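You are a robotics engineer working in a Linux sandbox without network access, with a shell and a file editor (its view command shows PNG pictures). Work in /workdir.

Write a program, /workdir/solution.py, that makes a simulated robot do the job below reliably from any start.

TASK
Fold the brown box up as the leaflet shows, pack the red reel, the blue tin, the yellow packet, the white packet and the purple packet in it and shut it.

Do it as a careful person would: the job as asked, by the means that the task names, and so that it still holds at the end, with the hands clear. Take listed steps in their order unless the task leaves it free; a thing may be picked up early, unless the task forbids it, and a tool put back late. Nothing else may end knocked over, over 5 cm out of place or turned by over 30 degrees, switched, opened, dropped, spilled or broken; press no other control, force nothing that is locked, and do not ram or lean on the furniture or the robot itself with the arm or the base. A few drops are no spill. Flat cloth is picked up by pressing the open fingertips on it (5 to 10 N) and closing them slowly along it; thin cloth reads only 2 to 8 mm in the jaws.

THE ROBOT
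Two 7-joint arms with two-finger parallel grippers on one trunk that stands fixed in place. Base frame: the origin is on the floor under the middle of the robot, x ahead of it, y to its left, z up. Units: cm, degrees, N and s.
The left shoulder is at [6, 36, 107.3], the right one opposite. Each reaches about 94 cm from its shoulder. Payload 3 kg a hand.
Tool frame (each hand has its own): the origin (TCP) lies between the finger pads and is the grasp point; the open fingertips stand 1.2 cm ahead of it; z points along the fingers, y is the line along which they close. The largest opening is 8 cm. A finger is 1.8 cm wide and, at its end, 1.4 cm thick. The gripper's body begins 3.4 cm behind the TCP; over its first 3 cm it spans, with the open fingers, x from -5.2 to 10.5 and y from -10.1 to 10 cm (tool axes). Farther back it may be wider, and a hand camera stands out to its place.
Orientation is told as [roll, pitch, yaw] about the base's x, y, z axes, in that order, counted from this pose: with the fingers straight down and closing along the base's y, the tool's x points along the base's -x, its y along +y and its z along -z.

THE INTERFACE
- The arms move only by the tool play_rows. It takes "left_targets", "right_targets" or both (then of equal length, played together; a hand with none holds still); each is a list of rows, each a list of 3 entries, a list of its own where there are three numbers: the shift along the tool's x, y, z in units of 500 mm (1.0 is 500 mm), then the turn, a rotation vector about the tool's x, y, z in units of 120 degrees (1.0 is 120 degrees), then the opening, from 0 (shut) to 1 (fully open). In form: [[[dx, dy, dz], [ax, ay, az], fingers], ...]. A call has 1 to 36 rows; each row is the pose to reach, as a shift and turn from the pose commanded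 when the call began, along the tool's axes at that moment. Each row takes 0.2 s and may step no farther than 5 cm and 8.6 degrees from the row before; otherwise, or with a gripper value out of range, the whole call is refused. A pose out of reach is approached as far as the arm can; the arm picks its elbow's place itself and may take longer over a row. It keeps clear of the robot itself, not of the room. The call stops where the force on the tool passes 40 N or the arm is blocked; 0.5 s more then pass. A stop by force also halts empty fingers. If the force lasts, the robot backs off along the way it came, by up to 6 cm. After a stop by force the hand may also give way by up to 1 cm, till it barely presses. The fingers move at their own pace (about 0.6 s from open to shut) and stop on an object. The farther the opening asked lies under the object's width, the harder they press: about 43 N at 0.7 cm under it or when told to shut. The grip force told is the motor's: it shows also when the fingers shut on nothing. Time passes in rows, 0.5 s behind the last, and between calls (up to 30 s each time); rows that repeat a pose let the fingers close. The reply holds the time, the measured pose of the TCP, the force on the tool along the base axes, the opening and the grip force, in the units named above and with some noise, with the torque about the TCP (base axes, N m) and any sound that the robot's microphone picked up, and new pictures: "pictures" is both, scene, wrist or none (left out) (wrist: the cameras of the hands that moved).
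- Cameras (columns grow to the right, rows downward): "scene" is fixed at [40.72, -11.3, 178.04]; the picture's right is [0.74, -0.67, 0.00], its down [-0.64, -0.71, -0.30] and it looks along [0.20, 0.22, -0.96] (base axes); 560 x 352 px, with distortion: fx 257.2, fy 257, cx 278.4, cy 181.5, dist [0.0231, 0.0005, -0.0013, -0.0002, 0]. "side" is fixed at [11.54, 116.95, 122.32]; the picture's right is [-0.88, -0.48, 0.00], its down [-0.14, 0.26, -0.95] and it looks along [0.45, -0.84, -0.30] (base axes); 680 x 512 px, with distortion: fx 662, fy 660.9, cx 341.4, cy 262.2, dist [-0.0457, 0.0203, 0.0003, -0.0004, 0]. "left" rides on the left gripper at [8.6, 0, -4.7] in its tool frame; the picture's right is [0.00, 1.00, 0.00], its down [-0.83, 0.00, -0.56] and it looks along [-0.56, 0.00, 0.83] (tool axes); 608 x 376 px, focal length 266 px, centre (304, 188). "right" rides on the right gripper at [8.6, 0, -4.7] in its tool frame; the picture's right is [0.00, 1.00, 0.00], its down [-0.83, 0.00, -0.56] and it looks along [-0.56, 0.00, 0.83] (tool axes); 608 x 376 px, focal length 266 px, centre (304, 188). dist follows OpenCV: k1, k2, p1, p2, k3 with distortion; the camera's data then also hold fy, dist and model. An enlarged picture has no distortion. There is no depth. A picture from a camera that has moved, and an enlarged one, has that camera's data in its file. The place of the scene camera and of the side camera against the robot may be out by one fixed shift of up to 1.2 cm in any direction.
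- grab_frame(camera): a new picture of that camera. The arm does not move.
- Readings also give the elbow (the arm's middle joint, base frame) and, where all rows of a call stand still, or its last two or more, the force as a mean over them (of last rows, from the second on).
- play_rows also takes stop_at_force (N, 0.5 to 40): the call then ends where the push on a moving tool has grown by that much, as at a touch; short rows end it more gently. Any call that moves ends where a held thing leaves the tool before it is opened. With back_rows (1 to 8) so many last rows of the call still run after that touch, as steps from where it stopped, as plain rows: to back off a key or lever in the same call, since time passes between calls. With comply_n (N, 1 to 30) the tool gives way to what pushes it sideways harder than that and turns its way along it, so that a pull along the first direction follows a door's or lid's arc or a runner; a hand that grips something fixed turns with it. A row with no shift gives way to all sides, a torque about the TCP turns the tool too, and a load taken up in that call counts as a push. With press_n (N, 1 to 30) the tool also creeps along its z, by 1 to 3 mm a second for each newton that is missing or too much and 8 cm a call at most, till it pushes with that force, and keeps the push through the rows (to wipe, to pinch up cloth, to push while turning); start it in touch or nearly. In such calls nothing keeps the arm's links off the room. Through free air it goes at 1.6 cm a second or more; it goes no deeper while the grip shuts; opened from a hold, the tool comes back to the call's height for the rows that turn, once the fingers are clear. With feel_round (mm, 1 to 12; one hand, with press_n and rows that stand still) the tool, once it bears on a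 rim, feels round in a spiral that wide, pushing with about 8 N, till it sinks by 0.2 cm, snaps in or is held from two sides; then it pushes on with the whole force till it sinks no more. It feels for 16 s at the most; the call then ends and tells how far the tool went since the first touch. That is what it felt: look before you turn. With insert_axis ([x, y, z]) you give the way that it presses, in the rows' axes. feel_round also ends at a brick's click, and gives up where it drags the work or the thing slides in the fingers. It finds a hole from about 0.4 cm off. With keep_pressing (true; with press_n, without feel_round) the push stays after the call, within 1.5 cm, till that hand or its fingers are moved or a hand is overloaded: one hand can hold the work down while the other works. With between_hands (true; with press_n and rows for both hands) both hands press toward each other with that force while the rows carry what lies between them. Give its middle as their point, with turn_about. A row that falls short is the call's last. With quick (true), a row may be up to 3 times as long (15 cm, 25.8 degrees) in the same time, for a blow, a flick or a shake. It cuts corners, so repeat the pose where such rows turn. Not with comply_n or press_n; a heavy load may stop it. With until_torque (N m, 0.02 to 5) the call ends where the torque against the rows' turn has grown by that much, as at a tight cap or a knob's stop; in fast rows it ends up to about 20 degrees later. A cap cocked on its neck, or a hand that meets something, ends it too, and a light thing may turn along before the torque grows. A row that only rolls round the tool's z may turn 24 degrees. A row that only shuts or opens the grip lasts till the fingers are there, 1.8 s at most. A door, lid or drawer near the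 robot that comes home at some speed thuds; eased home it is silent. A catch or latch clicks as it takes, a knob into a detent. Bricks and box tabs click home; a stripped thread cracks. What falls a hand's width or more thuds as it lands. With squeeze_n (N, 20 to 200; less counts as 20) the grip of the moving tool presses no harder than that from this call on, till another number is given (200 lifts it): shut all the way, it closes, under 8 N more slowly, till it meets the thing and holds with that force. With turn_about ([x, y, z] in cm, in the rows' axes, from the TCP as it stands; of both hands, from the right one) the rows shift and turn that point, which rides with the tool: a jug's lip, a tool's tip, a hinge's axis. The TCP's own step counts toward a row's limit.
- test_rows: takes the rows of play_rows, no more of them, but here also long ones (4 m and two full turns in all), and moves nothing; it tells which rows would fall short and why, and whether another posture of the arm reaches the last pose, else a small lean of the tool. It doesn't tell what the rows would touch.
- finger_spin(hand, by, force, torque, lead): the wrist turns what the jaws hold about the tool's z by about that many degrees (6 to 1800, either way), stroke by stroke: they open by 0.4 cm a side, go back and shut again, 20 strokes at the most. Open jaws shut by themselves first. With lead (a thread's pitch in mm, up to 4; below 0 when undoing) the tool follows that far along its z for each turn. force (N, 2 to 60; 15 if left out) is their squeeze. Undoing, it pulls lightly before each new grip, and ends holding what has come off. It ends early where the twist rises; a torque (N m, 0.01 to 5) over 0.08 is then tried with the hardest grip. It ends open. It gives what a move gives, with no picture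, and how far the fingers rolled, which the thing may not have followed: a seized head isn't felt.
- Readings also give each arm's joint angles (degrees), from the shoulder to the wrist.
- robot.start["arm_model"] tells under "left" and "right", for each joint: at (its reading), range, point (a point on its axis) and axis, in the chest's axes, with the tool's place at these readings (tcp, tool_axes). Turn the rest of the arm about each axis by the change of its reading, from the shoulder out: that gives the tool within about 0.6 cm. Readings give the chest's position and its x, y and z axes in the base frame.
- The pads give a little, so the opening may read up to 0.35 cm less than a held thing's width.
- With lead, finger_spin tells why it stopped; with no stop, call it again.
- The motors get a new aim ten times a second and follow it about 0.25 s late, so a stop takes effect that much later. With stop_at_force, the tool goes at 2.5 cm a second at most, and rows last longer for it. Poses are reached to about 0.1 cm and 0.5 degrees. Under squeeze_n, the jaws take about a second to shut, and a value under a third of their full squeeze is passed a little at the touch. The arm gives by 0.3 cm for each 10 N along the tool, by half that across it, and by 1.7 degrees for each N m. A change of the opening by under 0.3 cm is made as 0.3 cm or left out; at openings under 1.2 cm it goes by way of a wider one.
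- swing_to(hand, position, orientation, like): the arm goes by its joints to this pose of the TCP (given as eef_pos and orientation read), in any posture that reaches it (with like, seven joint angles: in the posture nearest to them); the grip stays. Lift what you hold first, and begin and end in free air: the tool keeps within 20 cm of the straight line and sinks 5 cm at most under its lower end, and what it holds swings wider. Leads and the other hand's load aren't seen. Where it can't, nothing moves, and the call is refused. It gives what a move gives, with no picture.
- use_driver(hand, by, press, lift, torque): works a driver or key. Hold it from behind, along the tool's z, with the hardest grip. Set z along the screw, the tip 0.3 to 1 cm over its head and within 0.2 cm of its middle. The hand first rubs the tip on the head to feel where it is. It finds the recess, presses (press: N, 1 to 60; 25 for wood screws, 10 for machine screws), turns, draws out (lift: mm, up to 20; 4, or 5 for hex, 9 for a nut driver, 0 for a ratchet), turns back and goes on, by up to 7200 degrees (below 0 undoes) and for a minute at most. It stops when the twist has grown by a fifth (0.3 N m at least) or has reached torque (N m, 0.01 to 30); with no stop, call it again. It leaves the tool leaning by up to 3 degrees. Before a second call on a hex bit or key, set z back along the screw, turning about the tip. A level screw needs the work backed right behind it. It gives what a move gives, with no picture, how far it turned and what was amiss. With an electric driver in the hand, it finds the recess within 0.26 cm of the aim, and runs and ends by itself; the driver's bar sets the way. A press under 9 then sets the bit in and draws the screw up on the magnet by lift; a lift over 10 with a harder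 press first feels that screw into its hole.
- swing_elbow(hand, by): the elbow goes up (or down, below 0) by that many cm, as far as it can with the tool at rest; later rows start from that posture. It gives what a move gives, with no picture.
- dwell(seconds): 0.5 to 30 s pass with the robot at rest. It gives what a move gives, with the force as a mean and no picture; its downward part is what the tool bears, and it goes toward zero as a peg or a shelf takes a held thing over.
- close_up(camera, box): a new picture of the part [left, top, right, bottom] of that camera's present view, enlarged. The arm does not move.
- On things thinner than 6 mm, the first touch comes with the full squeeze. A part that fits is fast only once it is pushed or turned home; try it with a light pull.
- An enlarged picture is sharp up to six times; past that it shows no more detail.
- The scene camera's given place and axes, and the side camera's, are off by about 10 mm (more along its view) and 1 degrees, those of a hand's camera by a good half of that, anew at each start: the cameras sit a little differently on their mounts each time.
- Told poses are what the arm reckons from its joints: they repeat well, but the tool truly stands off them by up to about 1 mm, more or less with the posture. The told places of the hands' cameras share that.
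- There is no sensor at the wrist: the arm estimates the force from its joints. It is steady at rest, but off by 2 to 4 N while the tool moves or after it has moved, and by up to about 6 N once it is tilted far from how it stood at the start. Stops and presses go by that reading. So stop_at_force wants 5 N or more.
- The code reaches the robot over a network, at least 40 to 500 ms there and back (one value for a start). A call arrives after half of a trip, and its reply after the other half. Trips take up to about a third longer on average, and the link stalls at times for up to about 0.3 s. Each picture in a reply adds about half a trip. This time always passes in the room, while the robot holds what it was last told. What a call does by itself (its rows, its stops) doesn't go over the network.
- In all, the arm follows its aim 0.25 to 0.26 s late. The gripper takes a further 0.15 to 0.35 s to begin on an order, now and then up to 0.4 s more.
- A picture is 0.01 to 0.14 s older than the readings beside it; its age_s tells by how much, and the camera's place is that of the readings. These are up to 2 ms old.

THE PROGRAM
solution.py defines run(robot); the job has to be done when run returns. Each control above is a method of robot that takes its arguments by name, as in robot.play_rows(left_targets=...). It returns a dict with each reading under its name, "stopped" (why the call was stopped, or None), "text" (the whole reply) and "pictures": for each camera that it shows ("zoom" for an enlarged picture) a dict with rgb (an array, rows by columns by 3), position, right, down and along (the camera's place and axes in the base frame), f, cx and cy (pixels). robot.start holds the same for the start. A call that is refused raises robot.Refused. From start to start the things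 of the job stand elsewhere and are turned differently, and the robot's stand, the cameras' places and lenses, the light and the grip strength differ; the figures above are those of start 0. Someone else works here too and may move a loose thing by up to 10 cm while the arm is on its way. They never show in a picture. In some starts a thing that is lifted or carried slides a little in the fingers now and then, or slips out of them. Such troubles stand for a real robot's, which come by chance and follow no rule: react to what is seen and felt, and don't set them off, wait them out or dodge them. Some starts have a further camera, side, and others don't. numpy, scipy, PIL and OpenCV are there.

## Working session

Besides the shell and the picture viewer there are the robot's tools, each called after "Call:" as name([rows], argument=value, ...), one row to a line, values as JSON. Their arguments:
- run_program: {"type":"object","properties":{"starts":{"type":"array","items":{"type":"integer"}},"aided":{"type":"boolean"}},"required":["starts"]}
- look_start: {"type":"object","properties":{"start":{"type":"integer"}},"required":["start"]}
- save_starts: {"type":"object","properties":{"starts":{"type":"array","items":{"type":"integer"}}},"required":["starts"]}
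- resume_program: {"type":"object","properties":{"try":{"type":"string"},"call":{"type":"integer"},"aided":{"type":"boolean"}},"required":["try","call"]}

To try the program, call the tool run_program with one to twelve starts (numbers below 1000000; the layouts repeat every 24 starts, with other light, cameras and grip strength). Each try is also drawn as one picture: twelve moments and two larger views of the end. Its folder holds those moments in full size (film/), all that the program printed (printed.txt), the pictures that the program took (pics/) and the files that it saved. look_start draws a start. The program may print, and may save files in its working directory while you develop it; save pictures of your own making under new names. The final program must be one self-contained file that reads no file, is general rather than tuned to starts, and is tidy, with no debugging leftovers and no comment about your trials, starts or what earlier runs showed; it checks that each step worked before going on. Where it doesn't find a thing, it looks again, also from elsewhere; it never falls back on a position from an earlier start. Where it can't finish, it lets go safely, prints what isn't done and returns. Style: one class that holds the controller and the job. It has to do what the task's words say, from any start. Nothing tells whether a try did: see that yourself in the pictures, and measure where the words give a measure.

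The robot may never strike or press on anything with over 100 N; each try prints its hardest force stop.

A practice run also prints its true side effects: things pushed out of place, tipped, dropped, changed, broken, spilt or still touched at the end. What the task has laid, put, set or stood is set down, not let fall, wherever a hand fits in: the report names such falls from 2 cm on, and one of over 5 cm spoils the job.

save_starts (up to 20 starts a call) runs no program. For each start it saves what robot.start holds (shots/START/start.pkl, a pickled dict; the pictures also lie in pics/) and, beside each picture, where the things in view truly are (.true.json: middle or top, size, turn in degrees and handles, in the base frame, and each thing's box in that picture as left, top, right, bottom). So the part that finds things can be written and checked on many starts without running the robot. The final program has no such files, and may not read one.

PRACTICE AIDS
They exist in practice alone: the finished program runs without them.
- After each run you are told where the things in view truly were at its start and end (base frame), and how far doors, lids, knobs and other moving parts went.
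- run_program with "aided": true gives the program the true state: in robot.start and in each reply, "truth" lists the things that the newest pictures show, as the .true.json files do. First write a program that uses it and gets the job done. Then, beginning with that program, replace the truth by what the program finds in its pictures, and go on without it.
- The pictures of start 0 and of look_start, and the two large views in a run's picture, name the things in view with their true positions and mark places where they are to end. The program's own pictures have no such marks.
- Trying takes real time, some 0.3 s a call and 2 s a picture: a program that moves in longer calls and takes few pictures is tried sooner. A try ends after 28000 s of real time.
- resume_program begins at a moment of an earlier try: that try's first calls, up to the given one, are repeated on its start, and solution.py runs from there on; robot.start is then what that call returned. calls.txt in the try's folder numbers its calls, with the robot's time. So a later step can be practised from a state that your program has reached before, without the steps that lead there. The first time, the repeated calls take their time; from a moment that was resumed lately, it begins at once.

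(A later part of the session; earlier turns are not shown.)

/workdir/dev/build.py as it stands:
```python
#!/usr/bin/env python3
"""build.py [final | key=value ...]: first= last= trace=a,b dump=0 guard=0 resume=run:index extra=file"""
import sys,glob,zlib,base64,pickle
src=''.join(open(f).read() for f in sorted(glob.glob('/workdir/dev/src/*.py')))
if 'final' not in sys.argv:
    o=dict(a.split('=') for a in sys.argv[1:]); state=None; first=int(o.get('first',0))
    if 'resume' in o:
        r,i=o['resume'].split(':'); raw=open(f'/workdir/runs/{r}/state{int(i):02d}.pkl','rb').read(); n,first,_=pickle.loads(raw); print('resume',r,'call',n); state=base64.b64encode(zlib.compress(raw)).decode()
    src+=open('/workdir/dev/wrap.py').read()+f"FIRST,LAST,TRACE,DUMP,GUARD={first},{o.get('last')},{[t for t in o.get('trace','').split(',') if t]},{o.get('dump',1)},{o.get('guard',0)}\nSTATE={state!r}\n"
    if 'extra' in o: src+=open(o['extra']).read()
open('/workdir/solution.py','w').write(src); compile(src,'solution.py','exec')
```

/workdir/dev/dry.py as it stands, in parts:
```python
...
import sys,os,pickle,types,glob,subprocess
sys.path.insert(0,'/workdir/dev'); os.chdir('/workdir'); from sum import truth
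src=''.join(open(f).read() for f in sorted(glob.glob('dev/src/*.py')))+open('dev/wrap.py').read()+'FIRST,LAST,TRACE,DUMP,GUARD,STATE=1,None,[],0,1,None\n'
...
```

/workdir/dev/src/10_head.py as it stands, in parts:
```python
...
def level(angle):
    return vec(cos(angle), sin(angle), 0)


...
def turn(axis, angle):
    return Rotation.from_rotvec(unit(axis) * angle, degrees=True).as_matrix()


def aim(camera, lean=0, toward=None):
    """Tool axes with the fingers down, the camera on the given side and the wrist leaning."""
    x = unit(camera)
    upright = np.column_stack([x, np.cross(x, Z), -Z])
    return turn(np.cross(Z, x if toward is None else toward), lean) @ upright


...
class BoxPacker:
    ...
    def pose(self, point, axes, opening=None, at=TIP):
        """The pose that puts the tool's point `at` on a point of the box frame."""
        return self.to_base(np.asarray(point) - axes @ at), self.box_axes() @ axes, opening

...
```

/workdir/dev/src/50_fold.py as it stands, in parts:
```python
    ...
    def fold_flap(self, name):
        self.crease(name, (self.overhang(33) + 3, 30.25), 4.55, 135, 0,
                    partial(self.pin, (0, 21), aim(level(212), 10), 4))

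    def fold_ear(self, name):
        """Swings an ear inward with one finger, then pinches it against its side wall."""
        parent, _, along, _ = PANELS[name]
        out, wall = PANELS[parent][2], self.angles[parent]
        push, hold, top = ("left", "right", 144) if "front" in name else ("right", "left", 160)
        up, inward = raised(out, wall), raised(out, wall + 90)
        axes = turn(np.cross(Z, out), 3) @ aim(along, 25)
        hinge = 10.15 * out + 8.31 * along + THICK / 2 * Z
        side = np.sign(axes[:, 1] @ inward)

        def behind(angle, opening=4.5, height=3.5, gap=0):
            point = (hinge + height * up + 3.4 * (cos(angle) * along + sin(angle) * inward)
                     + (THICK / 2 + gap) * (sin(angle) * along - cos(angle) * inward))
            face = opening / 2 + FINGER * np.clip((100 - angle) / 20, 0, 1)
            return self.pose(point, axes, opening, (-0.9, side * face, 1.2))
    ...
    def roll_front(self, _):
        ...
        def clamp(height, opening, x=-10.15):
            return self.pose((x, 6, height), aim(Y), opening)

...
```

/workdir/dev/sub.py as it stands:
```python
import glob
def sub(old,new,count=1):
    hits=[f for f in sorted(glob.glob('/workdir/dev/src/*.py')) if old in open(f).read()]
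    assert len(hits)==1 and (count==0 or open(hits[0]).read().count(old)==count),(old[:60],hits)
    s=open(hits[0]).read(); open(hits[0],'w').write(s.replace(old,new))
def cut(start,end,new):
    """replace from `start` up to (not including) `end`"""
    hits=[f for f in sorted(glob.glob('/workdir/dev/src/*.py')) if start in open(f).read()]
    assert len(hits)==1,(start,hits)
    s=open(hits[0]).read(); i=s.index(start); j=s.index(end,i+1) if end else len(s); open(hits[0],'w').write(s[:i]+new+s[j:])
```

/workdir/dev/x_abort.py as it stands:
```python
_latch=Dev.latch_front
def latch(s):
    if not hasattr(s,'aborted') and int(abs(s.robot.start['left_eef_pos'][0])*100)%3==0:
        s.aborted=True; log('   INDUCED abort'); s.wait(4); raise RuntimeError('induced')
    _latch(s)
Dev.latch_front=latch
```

```bash
cd /workdir && cat > /tmp/ed.py <<'E'
import sys; sys.path.insert(0,'/workdir/dev')
from sub import *
sub("partial(self.pin, (0, 21), aim(level(212), 10), 4))","partial(self.pin, (0.5, 21), aim(level(224), 12), 2))")
sub("axes = turn(np.cross(Z, out), 3) @ aim(along, 25)","axes = turn(np.cross(Z, out), 90 - wall) @ aim(along, 25)")
sub("self.pose((x, 6, height), aim(Y), opening)","self.pose((x, 6.3, height), aim(Y), opening)")
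E
python3 /tmp/ed.py && Q=1 GEO=1 EDGE=46.2 python3 dev/dry.py 15 13 2>&1 | grep "flap\|apart"; python3 dev/build.py extra=dev/x_abort.py
```

```text
   #129 hands 0.3 apart, row 2/4 in roll_front
   #130 hands 0.7 apart, row 0/2 in roll_front
   #131 hands 0.8 apart, row 0/8 in roll_front/latch_front
   #132 hands 0.7 apart, row 8/9 in roll_front/latch_front
   #134 hands 0.6 apart, row 8/9 in roll_front/latch_front
   #135 hands 0.8 apart, row 0/5 in roll_front/latch_front
   #174 ! fold_flap/crease/travel: click
   #175 ! fold_flap/crease/travel: click
   #176 ! fold_flap/crease: click
   #177 ! fold_flap/crease: click
   #178 ! fold_flap/crease/wait: click
   #179 ! fold_flap/crease: click
   #180 ! fold_flap/crease: click
  near fold the flap crease left palm far wing 0.1
  near fold the flap crease right finger TABLE 0.4
```

Call:
run_program(starts=[25,26,27,29,30,32,34,35], aided=true)

```text
start 25: the program ran to its end; ended at 932 s after 386 calls; force stops 3, the hardest at 45 N; side effects: none; picture: runs/067_start25/film.png
truly, at the start (base frame, cm): brown box middle [69.3, -9.6, 74.1], turned -171.0 degrees; red reel middle [74.8, 30.7, 74.9], turned -60.0 degrees; brown box inside top [69.3, -9.8, 74.3], turned -171.0 degrees; blue tin middle [56.8, 18.6, 74.9], turned 160.0 degrees; yellow packet middle [74.1, 18.8, 74.9], turned 111.0 degrees; white packet middle [60.7, -52.4, 74.8], turned 4.0 degrees; purple packet middle [78.6, -60.8, 74.9], turned 29.0 degrees; brown box right lid wing middle [61.2, -33.7, 74.1], turned to 0.0 degrees (shut 90.0, open 0.0); brown box right back ear middle [58.4, -22.7, 74.1], turned to 0.0 degrees (shut 90.0, open 0.0); brown box lid middle [72.7, -31.5, 74.1], turned to 0.0 degrees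 (shut 90.0, open 0.0); brown box lid flap middle [74.3, -41.7, 74.1], turned to 0.0 degrees (shut 90.0, open 0.0); brown box back wall middle [71.1, -20.8, 74.1], turned to -0.0 degrees (shut 90.0, open 0.0); brown box inner wall middle [66.7, 7.4, 74.1], turned to -0.0 degrees (shut 90.0, open 0.0); brown box right side middle [56.7, -11.6, 74.1], turned to 0.0 degrees (shut 90.0, open 0.0); brown box wall top middle [67.1, 4.5, 74.1], turned to -0.0 degrees (shut 90.0, open 0.0); brown box left lid wing middle [84.4, -30.0, 74.1], turned to 0.0 degrees (shut 90.0, open 0.0)
truly, at the end (base frame, cm): brown box middle [55.5, 1.4, 74.1], turned -178.0 degrees; red reel middle [74.8, 30.7, 74.9], turned -60.0 degrees; brown box inside top [55.5, 1.2, 74.3], turned -178.0 degrees; blue tin middle [65.5, 33.7, 74.9], turned 160.0 degrees; yellow packet middle [78.5, 21.4, 74.9], turned 111.0 degrees; white packet middle [60.7, -52.4, 74.8], turned 4.0 degrees; purple packet middle [71.9, -58.5, 74.9], turned 28.0 degrees; brown box inner wall middle [55.1, 12.2, 81.0], turned to 68.6 degrees (shut 90.0, open 0.0); brown box wall top middle [55.1, 13.5, 78.6], turned to 4.2 degrees (shut 90.0, open 0.0); brown box right front ear middle [47.5, 9.6, 77.3], turned to 85.4 degrees (shut 90.0, open 0.0); brown box front wall middle [55.2, 11.7, 76.2], turned to 51.5 degrees (shut 90.0, open 0.0); brown box left back ear middle [63.5, -6.4, 77.2], turned to 95.5 degrees (shut 90.0, open 0.0); brown box left side middle [66.1, 1.7, 76.8], turned to 81.2 degrees (shut 90.0, open 0.0); brown box left front ear middle [62.9, 10.3, 77.2], turned to 83.9 degrees (shut 90.0, open 0.0); brown box right side middle [44.9, 1.0, 76.8], turned to 79.5 degrees (shut 90.0, open 0.0);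 brown box back wall middle [55.9, -10.0, 74.3], turned to 2.7 degrees (shut 90.0, open 0.0)
truly, parts that move: brown box right lid wing turns from 90 (shut) to 0 (open) degrees: 0 at the start, 0 to 0.1 on the way, 0 at the end; brown box right back ear turns from 90 (shut) to 0 (open) degrees: 0 at the start, -4.6 to 162.8 on the way, 96.1 at the end; brown box lid turns from 90 (shut) to 0 (open) degrees: 0 at the start, -1.9 to 6.8 on the way, -1.6 at the end; brown box lid flap turns from 90 (shut) to 0 (open) degrees: 0 at the start, 0 to 0.7 on the way, 0.5 at the end; brown box back wall turns from 90 (shut) to 0 (open) degrees: -0 at the start, -0 to 21.9 on the way, 2.7 at the end; brown box inner wall turns from 90 (shut) to 0 (open) degrees: -0 at the start, -0 to 122 on the way, 68.6 at the end; brown box right side turns from 90 (shut) to 0 (open) degrees: 0 at the start, 0 to 136.8 on the way, 79.5 at the end; brown box wall top turns from 90 (shut) to 0 (open) degrees: -0 at the start, -7.5 to 34.3 on the way, 4.2 at the end
Stopped, as a hand was stopped. Not done: fold the front, fold the far wing, fold the near wing, fold the flap, fold the back, pack the yellow packet, pack the purple packet, pack the white packet, pack the red reel, pack the blue tin, shut the box, push the box onto the table

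start 26: the program ran to its end; ended at 801 s after 438 calls; force stops 3, the hardest at 46 N; side effects: none; picture: runs/067_start26/film.png
truly, at the start (base frame, cm): brown box middle [65.5, -5.1, 74.1], turned 163.0 degrees; red reel middle [54.5, 26.0, 74.9], turned -163.0 degrees; brown box inside top [65.5, -5.3, 74.3], turned 163.0 degrees; blue tin middle [71.3, 38.0, 74.9], turned 32.0 degrees; yellow packet middle [85.9, 16.3, 74.9], turned 38.0 degrees; white packet middle [70.6, -45.6, 74.8], turned -75.0 degrees; purple packet middle [56.9, -49.0, 74.9], turned 76.0 degrees; brown box lid middle [59.0, -26.3, 74.1], turned to 0.0 degrees (shut 90.0, open 0.0); brown box right lid wing middle [47.7, -23.1, 74.1], turned to 0.0 degrees (shut 90.0, open 0.0); brown box lid flap middle [55.9, -36.2, 74.1], turned to 0.0 degrees (shut 90.0, open 0.0); brown box back wall middle [62.2, -15.9, 74.1], turned to -0.0 degrees (shut 90.0, open 0.0); brown box left lid wing middle [70.1, -30.1, 74.1], turned to 0.0 degrees (shut 90.0, open 0.0); brown box right back ear middle [50.0, -12.1, 74.1], turned to 0.0 degrees (shut 90.0, open 0.0); brown box right front ear middle [56.6, 9.4, 74.1], turned to -0.0 degrees (shut 90.0, open 0.0); brown box left back ear middle [74.4, -19.7, 74.1], turned to 0.0 degrees (shut 90.0, open 0.0); brown box inner wall middle [70.6, 11.4, 74.1], turned to -0.0 degrees (shut 90.0, open 0.0)
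truly, at the end (base frame, cm): brown box middle [51.4, 2.3, 74.1], turned -180.0 degrees; red reel middle [59.8, 28.6, 74.9], turned -163.0 degrees; brown box inside top [51.4, 2.1, 74.3], turned -180.0 degrees; blue tin middle [71.3, 38.0, 74.9], turned 32.0 degrees; yellow packet middle [78.6, 16.9, 74.9], turned 38.0 degrees; white packet middle [70.6, -45.6, 74.8], turned -75.0 degrees; purple packet middle [56.9, -49.0, 74.9], turned 76.0 degrees; brown box inner wall middle [51.4, 13.5, 80.9], turned to 61.4 degrees (shut 90.0, open 0.0); brown box wall top middle [51.4, 14.7, 78.4], turned to 13.5 degrees (shut 90.0, open 0.0); brown box front wall middle [51.4, 12.8, 76.1], turned to 47.7 degrees (shut 90.0, open 0.0); brown box left front ear middle [59.1, 11.0, 77.2], turned to 83.8 degrees (shut 90.0, open 0.0); brown box right front ear middle [43.5, 11.0, 77.3], turned to 82.3 degrees (shut 90.0, open 0.0); brown box lid flap middle [51.4, -30.2, 74.5], turned to 0.1 degrees (shut 90.0, open 0.0); brown box lid middle [51.4, -19.8, 74.4], turned to -1.6 degrees (shut 90.0, open 0.0); brown box left lid wing middle [63.2, -20.1, 74.5], turned to 1.4 degrees (shut 90.0, open 0.0); brown box left side middle [62.0, 2.3, 76.8], turned to 80.5 degrees (shut 90.0, open 0.0)
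truly, parts that move: brown box lid turns from 90 (shut) to 0 (open) degrees: 0 at the start, -1.6 to 6.7 on the way, -1.6 at the end; brown box right lid wing turns from 90 (shut) to 0 (open) degrees: 0 at the start, 0 to 0.1 on the way, 0.1 at the end; brown box lid flap turns from 90 (shut) to 0 (open) degrees: 0 at the start, 0 to 0.1 on the way, 0.1 at the end; brown box back wall turns from 90 (shut) to 0 (open) degrees: -0 at the start, -0 to 23.5 on the way, 2.1 at the end; brown box left lid wing turns from 90 (shut) to 0 (open) degrees: 0 at the start, 0 to 8 on the way, 1.4 at the end; brown box right back ear turns from 90 (shut) to 0 (open) degrees: 0 at the start, -6.8 to 162.1 on the way, 95.4 at the end; brown box right front ear turns from 90 (shut) to 0 (open) degrees: -0 at the start, -6.9 to 142.7 on the way, 82.3 at the end; brown box left back ear turns from 90 (shut) to 0 (open) degrees: 0 at the start, -6.4 to 160.3 on the way, 92.9 at the end
Stopped, as the box can't be drawn to the table's edge. Not done: fold the front, fold the far wing, fold the near wing, fold the flap, fold the back, pack the yellow packet, pack the purple packet, pack the white packet, pack the red reel, pack the blue tin, shut the box, push the box onto the table

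start 27: the program ran to its end; ended at 877 s after 372 calls; force stops 1, the hardest at 46 N; side effects: none; picture: runs/067_start27/film.png
truly, at the start (base frame, cm): brown box middle [62.9, 11.7, 74.1], turned 154.0 degrees; red reel middle [63.2, 49.9, 74.9], turned -84.0 degrees; brown box inside top [62.9, 11.5, 74.3], turned 154.0 degrees; blue tin middle [52.9, 36.6, 74.9], turned -113.0 degrees; yellow packet middle [83.8, 41.9, 74.9], turned -116.0 degrees; white packet middle [67.5, -44.6, 74.8], turned 16.0 degrees; purple packet middle [67.7, -23.5, 74.9], turned -171.0 degrees; brown box right front ear middle [56.3, 27.4, 74.1], turned to -0.0 degrees (shut 90.0, open 0.0); brown box left lid wing middle [63.8, -13.7, 74.1], turned to 0.0 degrees (shut 90.0, open 0.0); brown box left back ear middle [69.6, -4.0, 74.1], turned to 0.0 degrees (shut 90.0, open 0.0); brown box inner wall middle [70.4, 27.2, 74.1], turned to -0.0 degrees (shut 90.0, open 0.0); brown box wall top middle [69.1, 24.6, 74.1], turned to -0.0 degrees (shut 90.0, open 0.0); brown box lid middle [53.4, -8.3, 74.1], turned to -0.0 degrees (shut 90.0, open 0.0); brown box front wall middle [67.8, 21.9, 74.1], turned to -0.0 degrees (shut 90.0, open 0.0); brown box right side middle [51.4, 17.2, 74.1], turned to 0.0 degrees (shut 90.0, open 0.0); brown box lid flap middle [48.9, -17.6, 74.1], turned to 0.0 degrees (shut 90.0, open 0.0)
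truly, at the end (base frame, cm): brown box middle [49.5, 1.6, 74.1], turned -178.0 degrees; red reel middle [63.2, 49.9, 74.9], turned -84.0 degrees; brown box inside top [49.5, 1.5, 74.3], turned -178.0 degrees; blue tin middle [52.9, 36.6, 74.9], turned -113.0 degrees; yellow packet middle [80.4, 38.6, 74.9], turned -117.0 degrees; white packet middle [67.5, -44.6, 74.8], turned 16.0 degrees; purple packet middle [73.0, -28.7, 74.9], turned -172.0 degrees; brown box inner wall middle [49.0, 12.4, 81.0], turned to 69.5 degrees (shut 90.0, open 0.0); brown box wall top middle [49.0, 13.8, 78.6], turned to 5.4 degrees (shut 90.0, open 0.0); brown box left back ear middle [57.6, -6.1, 77.3], turned to 94.8 degrees (shut 90.0, open 0.0); brown box right front ear middle [41.5, 10.0, 77.2], turned to 83.0 degrees (shut 90.0, open 0.0); brown box front wall middle [49.1, 12.0, 76.2], turned to 51.4 degrees (shut 90.0, open 0.0); brown box left side middle [60.1, 2.1, 76.8], turned to 80.0 degrees (shut 90.0, open 0.0); brown box left front ear middle [56.9, 10.7, 77.3], turned to 82.1 degrees (shut 90.0, open 0.0); brown box right side middle [39.0, 1.2, 76.8], turned to 81.1 degrees (shut 90.0, open 0.0); brown box back wall middle [50.0, -9.7, 74.3], turned to 2.3 degrees (shut 90.0, open 0.0)
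truly, parts that move: brown box right front ear turns from 90 (shut) to 0 (open) degrees: -0 at the start, -6.6 to 147.6 on the way, 83 at the end; brown box left lid wing turns from 90 (shut) to 0 (open) degrees: 0 at the start, 0 to 7.7 on the way, 1.3 at the end; brown box left back ear turns from 90 (shut) to 0 (open) degrees: 0 at the start, -5.1 to 161.8 on the way, 94.8 at the end; brown box inner wall turns from 90 (shut) to 0 (open) degrees: -0 at the start, -0 to 123.9 on the way, 69.5 at the end; brown box wall top turns from 90 (shut) to 0 (open) degrees: -0 at the start, -6.8 to 30.9 on the way, 5.4 at the end; brown box lid turns from 90 (shut) to 0 (open) degrees: -0 at the start, -2 to 6.7 on the way, -1.1 at the end; brown box front wall turns from 90 (shut) to 0 (open) degrees: -0 at the start, -0.5 to 90.5 on the way, 51.4 at the end; brown box right side turns from 90 (shut) to 0 (open) degrees: 0 at the start, 0 to 137.8 on the way, 81.1 at the end
Stopped, as the tabs don't click into their slots. Not done: fold the front, fold the far wing, fold the near wing, fold the flap, fold the back, pack the yellow packet, pack the purple packet, pack the white packet, pack the red reel, pack the blue tin, shut the box, push the box onto the table

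start 29: the program ran to its end; ended at 1192 s after 531 calls; force stops 1, the hardest at 42 N; side effects: none; picture: runs/067_start29/film.png
truly, at the start (base frame, cm): brown box middle [62.3, -7.5, 74.1], turned -164.0 degrees; red reel middle [76.2, 18.7, 74.9], turned -156.0 degrees; brown box inside top [62.4, -7.7, 74.3], turned -164.0 degrees; blue tin middle [85.2, 23.4, 74.9], turned -127.0 degrees; yellow packet middle [54.5, 33.5, 74.9], turned 17.0 degrees; white packet middle [73.6, -56.6, 74.8], turned -136.0 degrees; purple packet middle [61.3, -57.2, 74.9], turned -104.0 degrees; brown box right lid wing middle [57.1, -32.3, 74.1], turned to 0.0 degrees (shut 90.0, open 0.0); brown box lid middle [68.3, -28.8, 74.1], turned to 0.0 degrees (shut 90.0, open 0.0); brown box lid flap middle [71.1, -38.7, 74.1], turned to 0.0 degrees (shut 90.0, open 0.0); brown box right back ear middle [53.1, -21.8, 74.1], turned to 0.0 degrees (shut 90.0, open 0.0); brown box back wall middle [65.4, -18.4, 74.1], turned to -0.0 degrees (shut 90.0, open 0.0); brown box inner wall middle [57.6, 9.1, 74.1], turned to -0.0 degrees (shut 90.0, open 0.0); brown box left lid wing middle [79.7, -25.9, 74.1], turned to 0.0 degrees (shut 90.0, open 0.0); brown box wall top middle [58.4, 6.3, 74.1], turned to -0.0 degrees (shut 90.0, open 0.0); brown box left front ear middle [71.6, 6.8, 74.1], turned to -0.0 degrees (shut 90.0, open 0.0)
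truly, at the end (base frame, cm): brown box middle [50.8, 1.4, 74.1], turned -180.0 degrees; red reel middle [76.2, 18.7, 74.9], turned -156.0 degrees; brown box inside top [50.8, 1.2, 74.3], turned -180.0 degrees; blue tin middle [80.8, 27.6, 74.9], turned -127.0 degrees; yellow packet middle [54.5, 37.7, 74.9], turned 17.0 degrees; white packet middle [73.6, -56.6, 74.8], turned -136.0 degrees; purple packet middle [61.3, -57.2, 74.9], turned -104.0 degrees; brown box lid flap middle [51.0, -24.8, 90.0], turned to 25.9 degrees (shut 90.0, open 0.0); brown box lid middle [51.0, -17.6, 82.8], turned to -0.3 degrees (shut 90.0, open 0.0); brown box wall top middle [50.7, 9.7, 79.5], turned to 87.4 degrees (shut 90.0, open 0.0); brown box left lid wing middle [60.4, -16.5, 84.6], turned to 95.7 degrees (shut 90.0, open 0.0); brown box right lid wing middle [41.4, -16.7, 84.6], turned to 93.5 degrees (shut 90.0, open 0.0); brown box front wall middle [50.7, 10.0, 76.8], turned to 89.5 degrees (shut 90.0, open 0.0); brown box inner wall middle [50.7, 9.3, 76.9], turned to 91.8 degrees (shut 90.0, open 0.0); brown box left front ear middle [57.9, 9.8, 76.8], turned to 89.6 degrees (shut 90.0, open 0.0); brown box right front ear middle [43.5, 9.6, 76.8], turned to 89.6 degrees (shut 90.0, open 0.0)
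truly, parts that move: brown box right lid wing turns from 90 (shut) to 0 (open) degrees: 0 at the start, 0 to 158.7 on the way, 93.5 at the end; brown box lid turns from 90 (shut) to 0 (open) degrees: 0 at the start, -2.2 to 11.1 on the way, -0.3 at the end; brown box lid flap turns from 90 (shut) to 0 (open) degrees: 0 at the start, 0 to 131.9 on the way, 25.9 at the end; brown box right back ear turns from 90 (shut) to 0 (open) degrees: 0 at the start, -5.9 to 161.4 on the way, 92.2 at the end; brown box back wall turns from 90 (shut) to 0 (open) degrees: -0 at the start, -0 to 90.6 on the way, 90.5 at the end; brown box inner wall turns from 90 (shut) to 0 (open) degrees: -0 at the start, -0 to 121.3 on the way, 91.8 at the end; brown box left lid wing turns from 90 (shut) to 0 (open) degrees: 0 at the start, 0 to 163 on the way, 95.7 at the end; brown box wall top turns from 90 (shut) to 0 (open) degrees: -0 at the start, -0 to 88.7 on the way, 87.4 at the end
Stopped, as the back doesn't stay folded. Not done: fold the back, pack the yellow packet, pack the purple packet, pack the white packet, pack the red reel, pack the blue tin, shut the box, push the box onto the table

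start 30: the program ran to its end; ended at 554 s after 268 calls; force stops 4, the hardest at 48 N; side effects: none; picture: runs/067_start30/film.png
truly, at the start (base frame, cm): brown box middle [68.2, 1.3, 74.1], turned -164.0 degrees; red reel middle [60.1, 30.5, 74.9], turned -17.0 degrees; brown box inside top [68.2, 1.2, 74.3], turned -164.0 degrees; blue tin middle [69.2, 33.6, 74.9], turned -117.0 degrees; yellow packet middle [85.4, 23.1, 74.9], turned -50.0 degrees; white packet middle [81.8, -36.7, 74.8], turned 180.0 degrees; purple packet middle [74.4, -44.0, 74.9], turned -171.0 degrees; brown box inner wall middle [63.5, 17.9, 74.1], turned to -0.0 degrees (shut 90.0, open 0.0); brown box wall top middle [64.3, 15.1, 74.1], turned to -0.0 degrees (shut 90.0, open 0.0); brown box front wall middle [65.1, 12.2, 74.1], turned to -0.0 degrees (shut 90.0, open 0.0); brown box right lid wing middle [62.9, -23.5, 74.1], turned to 0.0 degrees (shut 90.0, open 0.0); brown box right front ear middle [52.8, 8.7, 74.1], turned to -0.0 degrees (shut 90.0, open 0.0); brown box right back ear middle [58.9, -13.0, 74.1], turned to 0.0 degrees (shut 90.0, open 0.0); brown box left front ear middle [77.5, 15.6, 74.1], turned to -0.0 degrees (shut 90.0, open 0.0); brown box lid middle [74.2, -20.0, 74.1], turned to 0.0 degrees (shut 90.0, open 0.0); brown box right side middle [55.8, -2.1, 74.1], turned to 0.0 degrees (shut 90.0, open 0.0)
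truly, at the end (base frame, cm): brown box middle [50.7, 1.7, 74.1], turned -179.0 degrees; red reel middle [60.1, 30.5, 74.9], turned -17.0 degrees; brown box inside top [50.7, 1.5, 74.3], turned -179.0 degrees; blue tin middle [69.2, 33.6, 74.9], turned -117.0 degrees; yellow packet middle [80.1, 22.4, 74.9], turned -50.0 degrees; white packet middle [81.8, -36.7, 74.8], turned 180.0 degrees; purple packet middle [74.4, -44.0, 74.9], turned -171.0 degrees; brown box inner wall middle [50.4, 12.3, 80.9], turned to 63.7 degrees (shut 90.0, open 0.0); brown box wall top middle [50.4, 13.8, 78.6], turned to 14.0 degrees (shut 90.0, open 0.0); brown box right front ear middle [42.6, 10.1, 77.4], turned to 83.8 degrees (shut 90.0, open 0.0); brown box left back ear middle [58.6, -6.2, 77.2], turned to 94.7 degrees (shut 90.0, open 0.0); brown box front wall middle [50.4, 12.0, 76.2], turned to 51.1 degrees (shut 90.0, open 0.0); brown box left side middle [61.3, 2.0, 76.8], turned to 80.8 degrees (shut 90.0, open 0.0); brown box left front ear middle [58.2, 10.5, 77.2], turned to 84.6 degrees (shut 90.0, open 0.0); brown box right side middle [40.0, 1.4, 76.8], turned to 77.3 degrees (shut 90.0, open 0.0); brown box back wall middle [51.0, -9.6, 74.2], turned to 2.1 degrees (shut 90.0, open 0.0)
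truly, parts that move: brown box inner wall turns from 90 (shut) to 0 (open) degrees: -0 at the start, -0 to 115.2 on the way, 63.7 at the end; brown box wall top turns from 90 (shut) to 0 (open) degrees: -0 at the start, -0 to 29.5 on the way, 14 at the end; brown box front wall turns from 90 (shut) to 0 (open) degrees: -0 at the start, -0.6 to 90.5 on the way, 51.1 at the end; brown box right lid wing turns from 90 (shut) to 0 (open) degrees: 0 at the start, 0 to 0.1 on the way, 0 at the end; brown box right front ear turns from 90 (shut) to 0 (open) degrees: -0 at the start, -6.1 to 144.2 on the way, 83.8 at the end; brown box right back ear turns from 90 (shut) to 0 (open) degrees: 0 at the start, -6.1 to 165.5 on the way, 93.6 at the end; brown box left front ear turns from 90 (shut) to 0 (open) degrees: -0 at the start, -7.1 to 145.5 on the way, 84.6 at the end; brown box lid turns from 90 (shut) to 0 (open) degrees: 0 at the start, -1.8 to 6.7 on the way, -1.1 at the end
Stopped, as a hand was stopped. Not done: fold the front, fold the far wing, fold the near wing, fold the flap, fold the back, pack the yellow packet, pack the purple packet, pack the white packet, pack the red reel, pack the blue tin, shut the box, push the box onto the table

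start 32: the program ran to its end; ended at 394 s after 165 calls; force stops 0; side effects: none; picture: runs/067_start32/film.png
truly, at the start (base frame, cm): brown box middle [61.9, 3.7, 74.1], turned -153.0 degrees; red reel middle [60.6, 33.4, 74.9], turned -113.0 degrees; brown box inside top [62.0, 3.5, 74.3], turned -153.0 degrees; blue tin middle [72.0, 31.1, 74.9], turned 172.0 degrees; yellow packet middle [79.8, 27.7, 74.9], turned 117.0 degrees; white packet middle [53.6, -22.0, 74.8], turned -155.0 degrees; purple packet middle [59.4, -37.6, 74.9], turned -49.0 degrees; brown box inner wall middle [54.1, 19.1, 74.1], turned to -0.0 degrees (shut 90.0, open 0.0); brown box wall top middle [55.4, 16.5, 74.1], turned to -0.0 degrees (shut 90.0, open 0.0); brown box front wall middle [56.8, 13.8, 74.1], turned to -0.0 degrees (shut 90.0, open 0.0); brown box left front ear middle [68.3, 19.5, 74.1], turned to -0.0 degrees (shut 90.0, open 0.0); brown box right back ear middle [55.5, -12.1, 74.1], turned to 0.0 degrees (shut 90.0, open 0.0); brown box right side middle [50.4, -2.1, 74.1], turned to 0.0 degrees (shut 90.0, open 0.0); brown box right lid wing middle [61.5, -21.7, 74.1], turned to 0.0 degrees (shut 90.0, open 0.0); brown box right front ear middle [45.4, 8.0, 74.1], turned to -0.0 degrees (shut 90.0, open 0.0); brown box back wall middle [67.0, -6.4, 74.1], turned to -0.0 degrees (shut 90.0, open 0.0)
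truly, at the end (base frame, cm): brown box middle [50.0, 1.3, 74.1], turned 179.0 degrees; red reel middle [60.6, 33.4, 74.9], turned -113.0 degrees; brown box inside top [50.0, 1.1, 74.3], turned 179.0 degrees; blue tin middle [72.0, 31.1, 74.9], turned 172.0 degrees; yellow packet middle [79.8, 27.7, 74.9], turned 117.0 degrees; white packet middle [54.0, -47.3, 74.8], turned -155.0 degrees; purple packet middle [66.1, -41.0, 74.9], turned -48.0 degrees; brown box lid flap middle [49.2, -30.9, 77.4], turned to 0.8 degrees (shut 90.0, open 0.0); brown box lid middle [49.4, -20.7, 76.0], turned to -0.9 degrees (shut 90.0, open 0.0); brown box inner wall middle [50.4, 18.5, 74.3], turned to 0.3 degrees (shut 90.0, open 0.0); brown box wall top middle [50.3, 15.6, 74.2], turned to 0.2 degrees (shut 90.0, open 0.0); brown box front wall middle [50.2, 12.6, 74.2], turned to 0.9 degrees (shut 90.0, open 0.0); brown box left lid wing middle [61.2, -21.3, 76.1], turned to 1.4 degrees (shut 90.0, open 0.0); brown box left front ear middle [62.8, 12.3, 75.2], turned to 0.0 degrees (shut 90.0, open 0.0); brown box right lid wing middle [37.7, -20.8, 76.1], turned to 0.0 degrees (shut 90.0, open 0.0); brown box right front ear middle [37.4, 12.8, 74.2], turned to 0.0 degrees (shut 90.0, open 0.0)
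truly, parts that move: brown box inner wall turns from 90 (shut) to 0 (open) degrees: -0 at the start, -0 to 0.3 on the way, 0.3 at the end; brown box wall top turns from 90 (shut) to 0 (open) degrees: -0 at the start, -0 to 0.2 on the way, 0.2 at the end; brown box front wall turns from 90 (shut) to 0 (open) degrees: -0 at the start, -0.6 to 1.2 on the way, 0.9 at the end; brown box left front ear turns from 90 (shut) to 0 (open) degrees: -0 at the start, -0 to -0 on the way, 0 at the end; brown box right back ear turns from 90 (shut) to 0 (open) degrees: 0 at the start, 0 to 0 on the way, -0 at the end; brown box right side turns from 90 (shut) to 0 (open) degrees: 0 at the start, 0 to 8.9 on the way, 1.3 at the end; brown box right lid wing turns from 90 (shut) to 0 (open) degrees: 0 at the start, 0 to 0 on the way, 0 at the end; brown box right front ear turns from 90 (shut) to 0 (open) degrees: -0 at the start, -0 to -0 on the way, 0 at the end
Stopped, as the far side doesn't stay folded. Not done: fold the far side, fold the near side, fold the far front ear, fold the near front ear, fold the far back ear, fold the near back ear, fold the front, fold the far wing, fold the near wing, fold the flap, fold the back, pack the yellow packet, pack the purple packet, pack the white packet, pack the red reel, pack the blue tin, shut the box, push the box onto the table

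start 34: the program ran to its end; ended at 806 s after 336 calls; force stops 4, the hardest at 46 N; side effects: none; picture: runs/067_start34/film.png
truly, at the start (base frame, cm): brown box middle [62.7, 7.9, 74.1], turned 167.0 degrees; red reel middle [82.7, 36.7, 74.9], turned -134.0 degrees; brown box inside top [62.6, 7.8, 74.3], turned 167.0 degrees; blue tin middle [65.1, 38.8, 74.9], turned 79.0 degrees; yellow packet middle [60.3, 51.4, 74.9], turned 111.0 degrees; white packet middle [59.3, -43.6, 74.8], turned -60.0 degrees; purple packet middle [80.1, -14.3, 74.9], turned -37.0 degrees; brown box right front ear middle [52.8, 21.8, 74.1], turned to -0.0 degrees (shut 90.0, open 0.0); brown box inner wall middle [66.7, 24.7, 74.1], turned to -0.0 degrees (shut 90.0, open 0.0); brown box wall top middle [66.0, 21.9, 74.1], turned to -0.0 degrees (shut 90.0, open 0.0); brown box front wall middle [65.3, 18.9, 74.1], turned to -0.0 degrees (shut 90.0, open 0.0); brown box left lid wing middle [68.9, -16.7, 74.1], turned to 0.0 degrees (shut 90.0, open 0.0); brown box lid middle [57.6, -13.6, 74.1], turned to 0.0 degrees (shut 90.0, open 0.0); brown box right side middle [50.2, 10.9, 74.1], turned to 0.0 degrees (shut 90.0, open 0.0); brown box left back ear middle [72.5, -6.0, 74.1], turned to 0.0 degrees (shut 90.0, open 0.0); brown box back wall middle [60.1, -3.1, 74.1], turned to -0.0 degrees (shut 90.0, open 0.0)
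truly, at the end (base frame, cm): brown box middle [50.5, 1.5, 74.1], turned -178.0 degrees; red reel middle [80.5, 34.5, 74.9], turned -134.0 degrees; brown box inside top [50.5, 1.4, 74.3], turned -178.0 degrees; blue tin middle [65.1, 38.8, 74.9], turned 79.0 degrees; yellow packet middle [60.3, 51.4, 74.9], turned 111.0 degrees; white packet middle [59.3, -43.6, 74.8], turned -60.0 degrees; purple packet middle [74.6, -26.6, 74.9], turned -41.0 degrees; brown box inner wall middle [50.1, 11.9, 80.8], turned to 66.1 degrees (shut 90.0, open 0.0); brown box wall top middle [50.1, 13.6, 78.6], turned to 16.1 degrees (shut 90.0, open 0.0); brown box right front ear middle [42.4, 9.8, 77.3], turned to 85.1 degrees (shut 90.0, open 0.0); brown box front wall middle [50.1, 11.8, 76.2], turned to 51.5 degrees (shut 90.0, open 0.0); brown box left back ear middle [58.5, -6.3, 77.2], turned to 94.4 degrees (shut 90.0, open 0.0); brown box left side middle [61.0, 1.9, 76.8], turned to 81.5 degrees (shut 90.0, open 0.0); brown box left front ear middle [57.8, 10.3, 77.2], turned to 86.6 degrees (shut 90.0, open 0.0); brown box right side middle [39.8, 1.1, 76.8], turned to 78.6 degrees (shut 90.0, open 0.0); brown box back wall middle [50.9, -9.8, 74.3], turned to 2.5 degrees (shut 90.0, open 0.0)
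truly, parts that move: brown box right front ear turns from 90 (shut) to 0 (open) degrees: -0 at the start, -5.4 to 145.2 on the way, 85.1 at the end; brown box inner wall turns from 90 (shut) to 0 (open) degrees: -0 at the start, -0 to 115 on the way, 66.1 at the end; brown box wall top turns from 90 (shut) to 0 (open) degrees: -0 at the start, -0 to 35.3 on the way, 16.1 at the end; brown box front wall turns from 90 (shut) to 0 (open) degrees: -0 at the start, -0 to 91 on the way, 51.5 at the end; brown box left lid wing turns from 90 (shut) to 0 (open) degrees: 0 at the start, 0 to 7.9 on the way, 1.3 at the end; brown box lid turns from 90 (shut) to 0 (open) degrees: 0 at the start, -1.9 to 6.8 on the way, -1.2 at the end; brown box right side turns from 90 (shut) to 0 (open) degrees: 0 at the start, 0 to 137.3 on the way, 78.6 at the end; brown box left back ear turns from 90 (shut) to 0 (open) degrees: 0 at the start, -7.9 to 161.5 on the way, 94.4 at the end
Stopped, as a hand was stopped. Not done: fold the front, fold the far wing, fold the near wing, fold the flap, fold the back, pack the yellow packet, pack the purple packet, pack the white packet, pack the red reel, pack the blue tin, shut the box, push the box onto the table

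start 35: the program ran to its end; ended at 366 s after 169 calls; force stops 0; side effects: none; picture: runs/067_start35/film.png
truly, at the start (base frame, cm): brown box middle [64.5, 11.7, 74.1], turned 176.0 degrees; red reel middle [70.8, 39.1, 74.9], turned 61.0 degrees; brown box inside top [64.5, 11.5, 74.3], turned 176.0 degrees; blue tin middle [50.8, 50.3, 74.9], turned -101.0 degrees; yellow packet middle [84.8, 42.5, 74.9], turned 101.0 degrees; white packet middle [73.2, -29.2, 74.8], turned -129.0 degrees; purple packet middle [55.2, -41.6, 74.9], turned 6.0 degrees; brown box lid flap middle [62.5, -20.7, 74.1], turned to 0.0 degrees (shut 90.0, open 0.0); brown box lid middle [63.2, -10.4, 74.1], turned to 0.0 degrees (shut 90.0, open 0.0); brown box left lid wing middle [74.9, -11.5, 74.1], turned to 0.0 degrees (shut 90.0, open 0.0); brown box right lid wing middle [51.4, -10.0, 74.1], turned to 0.0 degrees (shut 90.0, open 0.0); brown box inner wall middle [65.6, 28.9, 74.1], turned to -0.0 degrees (shut 90.0, open 0.0); brown box wall top middle [65.4, 26.0, 74.1], turned to -0.0 degrees (shut 90.0, open 0.0); brown box back wall middle [63.8, 0.4, 74.1], turned to -0.0 degrees (shut 90.0, open 0.0); brown box front wall middle [65.2, 23.0, 74.1], turned to -0.0 degrees (shut 90.0, open 0.0); brown box right front ear middle [52.5, 23.7, 74.1], turned to -0.0 degrees (shut 90.0, open 0.0)
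truly, at the end (base frame, cm): brown box middle [50.3, 1.8, 74.2], turned 179.0 degrees; red reel middle [70.8, 39.1, 74.9], turned 61.0 degrees; brown box inside top [50.3, 1.6, 74.3], turned 179.0 degrees; blue tin middle [50.8, 50.3, 74.9], turned -101.0 degrees; yellow packet middle [80.4, 44.1, 74.9], turned 101.0 degrees; white packet middle [73.2, -29.2, 74.8], turned -129.0 degrees; purple packet middle [54.6, -46.8, 74.9], turned 6.0 degrees; brown box right front ear middle [39.7, 13.2, 76.8], turned to -1.0 degrees (shut 90.0, open 0.0); brown box back wall middle [50.1, -9.5, 74.2], turned to 1.2 degrees (shut 90.0, open 0.0); brown box left back ear middle [60.9, -9.6, 76.7], turned to -1.5 degrees (shut 90.0, open 0.0); brown box right back ear middle [39.5, -9.3, 76.8], turned to -1.5 degrees (shut 90.0, open 0.0); brown box right side middle [39.7, 1.9, 76.8], turned to 80.3 degrees (shut 90.0, open 0.0); brown box left side middle [60.9, 1.7, 76.8], turned to 79.3 degrees (shut 90.0, open 0.0); brown box lid middle [50.0, -20.3, 74.3], turned to -0.7 degrees (shut 90.0, open 0.0); brown box wall top middle [50.4, 16.1, 74.2], turned to 0.2 degrees (shut 90.0, open 0.0); brown box front wall middle [50.4, 13.1, 74.1], turned to -0.0 degrees (shut 90.0, open 0.0)
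truly, parts that move: brown box lid flap turns from 90 (shut) to 0 (open) degrees: 0 at the start, 0 to 0.7 on the way, 0.7 at the end; brown box lid turns from 90 (shut) to 0 (open) degrees: 0 at the start, -1.3 to 6.7 on the way, -0.7 at the end; brown box left lid wing turns from 90 (shut) to 0 (open) degrees: 0 at the start, 0 to 7.9 on the way, 1.4 at the end; brown box right lid wing turns from 90 (shut) to 0 (open) degrees: 0 at the start, 0 to 0 on the way, 0 at the end; brown box inner wall turns from 90 (shut) to 0 (open) degrees: -0 at the start, -0 to 0.3 on the way, 0.3 at the end; brown box wall top turns from 90 (shut) to 0 (open) degrees: -0 at the start, -0 to 0.2 on the way, 0.2 at the end; brown box back wall turns from 90 (shut) to 0 (open) degrees: -0 at the start, -0 to 23.7 on the way, 1.2 at the end; brown box front wall turns from 90 (shut) to 0 (open) degrees: -0 at the start, -0.6 to 0.4 on the way, -0 at the end
Stopped, as a hand was stopped. Not done: fold the near front ear, fold the far back ear, fold the near back ear, fold the front, fold the far wing, fold the near wing, fold the flap, fold the back, pack the yellow packet, pack the purple packet, pack the white packet, pack the red reel, pack the blue tin, shut the box, push the box onto the table
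```

```bash
cd /workdir; for s in 25 29; do echo "## $s"; sed -n '/== 9 /,$p' runs/067_start$s/trace.txt | awk '/^==/{n++} n<2' | grep -v travel | sed 's/roll_front\///; s/ e[0-9-]* / /g' | cut -c1-175 | head -30; done
```

```text
## 25
== 9 fold the front
#189 t492 roll_front:1070 R(-10.8,6.2,1.3) F1,-0,1 w4.1 
#190 t496 roll_front:1071 R(-10.2,6.2,1.3) F-0,-1,-0 w0.3 lSi=90
#191 t497 roll_front:1072 R(-10.2,6.2,1.3) F3,2,13 w0.3 B55.6,1.9,74.2,-180,0 
#192 t505 roll_front:1077 L(7.8,-12.2,9.3) F-1,-0,-1 w0.0 B55.6,1.8,74.2,-179,0 FrWa=66 InWa=7 lFrEa=88 WaTo=8
#193 t508 roll_front:1079 L(7.9,-22.4,5.0) F1,1,-1 w0.0 B55.7,1.9,74.2,-180,0 FrWa=31 InWa=1 lFrEa=85 WaTo=1
#196 t519 roll_front:1081 L(3.2,-13.3,8.9) F2,-0,-1 w5.5 FrWa=81 InWa=5 lFrEa=89 rFrEa=87 WaTo=6
#197 t523 roll_front:1083 L(3.2,-7.5,5.8) F3,-2,6 w5.5 B55.7,1.9,74.1,-180,0 FrWa=91 InWa=39 lFrEa=94 rFrEa=96 WaTo=34
#198 t525 roll_front:1084 L(3.2,-7.4,5.1) F2,-3,5 w5.5 InWa=51
#199 t527 roll_front:1085 L(3.2,-7.9,5.0) F3,1,11 w5.5 InWa=86 lFrEa=90 rFrEa=92 rSi=81 WaTo=25
#200 t530 roll_front:1087 L(3.1,-7.3,4.2) F1,-4,14 w3.1 B55.7,2.1,74.1,180,0 InWa=101 rSi=83 WaTo=27
#201 t531 roll_front:1088 L(3.1,-7.6,4.0) F4,-3,22 w2.4 InWa=110
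#202 t536 wait:1089 L(3.2,-7.6,3.2) F-0,-0,4 w2.1 R(-10.3,6.2,1.3) F3,0,10 w0.3 B55.7,1.9,74.1,-180,0 InWa=122 rFrEa=90 rSi=86 WaTo=30
#203 t539 withdraw/grip:1265 L(3.2,-7.7,3.1) F-1,1,3 w5.2 FrWa=88 InWa=110 WaTo=26
#204 t541 withdraw/lift:1266 L(3.3,-7.7,10.8) F-0,-0,0 w5.1 B55.7,1.9,74.2,180,0 FrWa=52 InWa=69 lFrEa=87 rFrEa=85 rSi=80 WaTo=16
#205 t544 withdraw/grip:1265 R(-10.3,6.2,1.3) F3,-0,1 w3.3 B55.7,1.9,74.1,180,0 lFrEa=84 lSi=81
#206 t547 withdraw/lift:1266 R(-10.1,6.2,10.9) F-0,0,-1 w3.3 
## 29
== 9 fold the front
#203 t436 roll_front:1070 R(-10.8,6.3,1.3) F-1,0,-2 w4.1 
#204 t438 roll_front:1071 R(-10.1,6.3,1.3) F-1,1,-0 w0.3 B50.3,1.8,74.2,-180,0 lSi=90
#205 t440 roll_front:1072 R(-10.2,6.2,1.3) F2,1,14 w0.3 B50.3,1.9,74.2,-180,0 
#206 t447 roll_front:1077 L(7.7,-12.2,9.3) F1,-2,-0 w0.0 B50.4,1.8,74.2,-179,0 FrWa=67 InWa=7 lFrEa=88 WaTo=8
#207 t450 roll_front:1079 L(7.7,-22.3,5.1) F1,-0,-1 w0.0 B50.5,1.9,74.2,-180,0 FrWa=30 InWa=1 lFrEa=85 WaTo=1
#211 t462 roll_front:1081 L(3.2,-13.4,8.9) F1,-1,-0 w5.5 B50.4,1.8,74.2,-179,0 FrWa=80 InWa=4 lFrEa=89 rFrEa=87 WaTo=5
#212 t466 roll_front:1083 L(3.1,-7.6,5.8) F1,-5,6 w5.5 B50.4,1.8,74.1,-179,0 FrWa=91 InWa=46 lFrEa=98 rFrEa=95 WaTo=29
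#213 t468 roll_front:1084 L(3.1,-7.4,5.1) F1,-4,5 w5.5 InWa=57 rSi=79
#214 t470 roll_front:1085 L(3.1,-7.9,5.1) F2,-0,12 w5.5 B50.5,1.8,74.1,-179,0 InWa=88 lFrEa=91 rFrEa=92 WaTo=20
#215 t472 roll_front:1087 L(3.0,-7.2,4.3) F2,-0,15 w3.2 B50.5,2.0,74.1,-180,0 InWa=102 rSi=82 WaTo=22
#216 t473 roll_front:1088 L(2.9,-7.5,4.0) F3,1,20 w2.7 FrWa=89 InWa=110 rFrEa=90 WaTo=24
#217 t476 latch_front:1100 L(3.0,-7.7,1.9) F-2,-1,7 w2.2 InWa=115 rSi=87 WaTo=46
#218 t479 latch_front:1101 L(3.1,-7.5,1.4) F0,1,5 w3.2 B50.6,2.1,74.1,180,0 InWa=110 WaTo=44 ! stopped in row 8 (left hand): changed by as much as was asked
#219 t483 latch_front/wait:1102 L(3.1,-7.6,1.4) F-1,4,3 w2.7 R(-10.3,6.2,1.3) F-3,-1,2 w0.3 InWa=114
#220 t484 latch_front:1103 L(3.2,-7.7,1.5) F-2,3,-2 w2.6 B50.5,2.1,74.2,180,0 
#221 t488 latch_front:1105 L(3.2,-8.5,1.3) F-0,1,-1 w0.9 InWa=121 WaTo=58
#222 t490 latch_front:1106 L(3.2,-8.5,1.3) F1,-1,-0 w0.9 WaTo=60 ! stopped in row 7 (left hand): changed by as much as was asked
#223 t492 latch_front/grip:1107 L(3.2,-8.5,1.3) F-1,1,1 w3.0 B50.5,2.2,74.1,180,0 InWa=114 WaTo=50
#224 t493 latch_front:1108 L(3.1,-8.3,1.6) F-1,2,-1 w3.0 B50.6,2.3,74.2,179,0 InWa=112 WaTo=48
#225 t496 latch_front:1109 L(3.1,-8.2,1.3) F1,0,3 w3.0 InWa=100 WaTo=60 ! stopped in row 9 (left hand): changed by as much as was asked
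#226 t498 latch_front:1110 L(3.3,-8.4,1.4) F0,2,-2 w3.0 InWa=104 WaTo=58
#227 t500 latch_front:1105 L(3.4,-8.5,1.3) F1,-1,0 w0.9 B50.6,2.1,74.2,179,0 InWa=120 WaTo=59
#228 t502 latch_front:1106 L(3.4,-8.5,1.2) F3,-1,4 w0.9  ! stopped in row 7 (left hand): changed by as much as was asked
#229 t504 latch_front/grip:1107 L(3.3,-8.5,1.3) F-1,2,1 w3.0 B50.6,2.2,74.1,179,0 InWa=109 WaTo=55
#230 t506 latch_front:1108 L(3.2,-8.3,1.6) F0,1,-1 w3.0 B50.8,2.3,74.2,179,0 InWa=107 WaTo=53
#231 t509 latch_front:1109 L(3.1,-8.1,1.2) F1,-1,4 w3.0 B50.7,2.3,74.2,178,0 InWa=92 WaTo=67 ! stopped in row 10 (left hand): changed by as much as was asked
#232 t510 latch_front:1110 L(3.2,-8.3,1.5) F-1,1,-1 w3.0 InWa=97 WaTo=63
#233 t513 latch_front:1105 L(3.3,-8.4,1.3) F3,-3,-0 w0.9 B50.8,2.0,74.2,179,0 InWa=115 WaTo=65
#234 t515 latch_front:1106 L(3.2,-8.4,1.2) F-0,-0,-1 w0.9  ! stopped in row 7 (left hand): changed by as much as was asked
```

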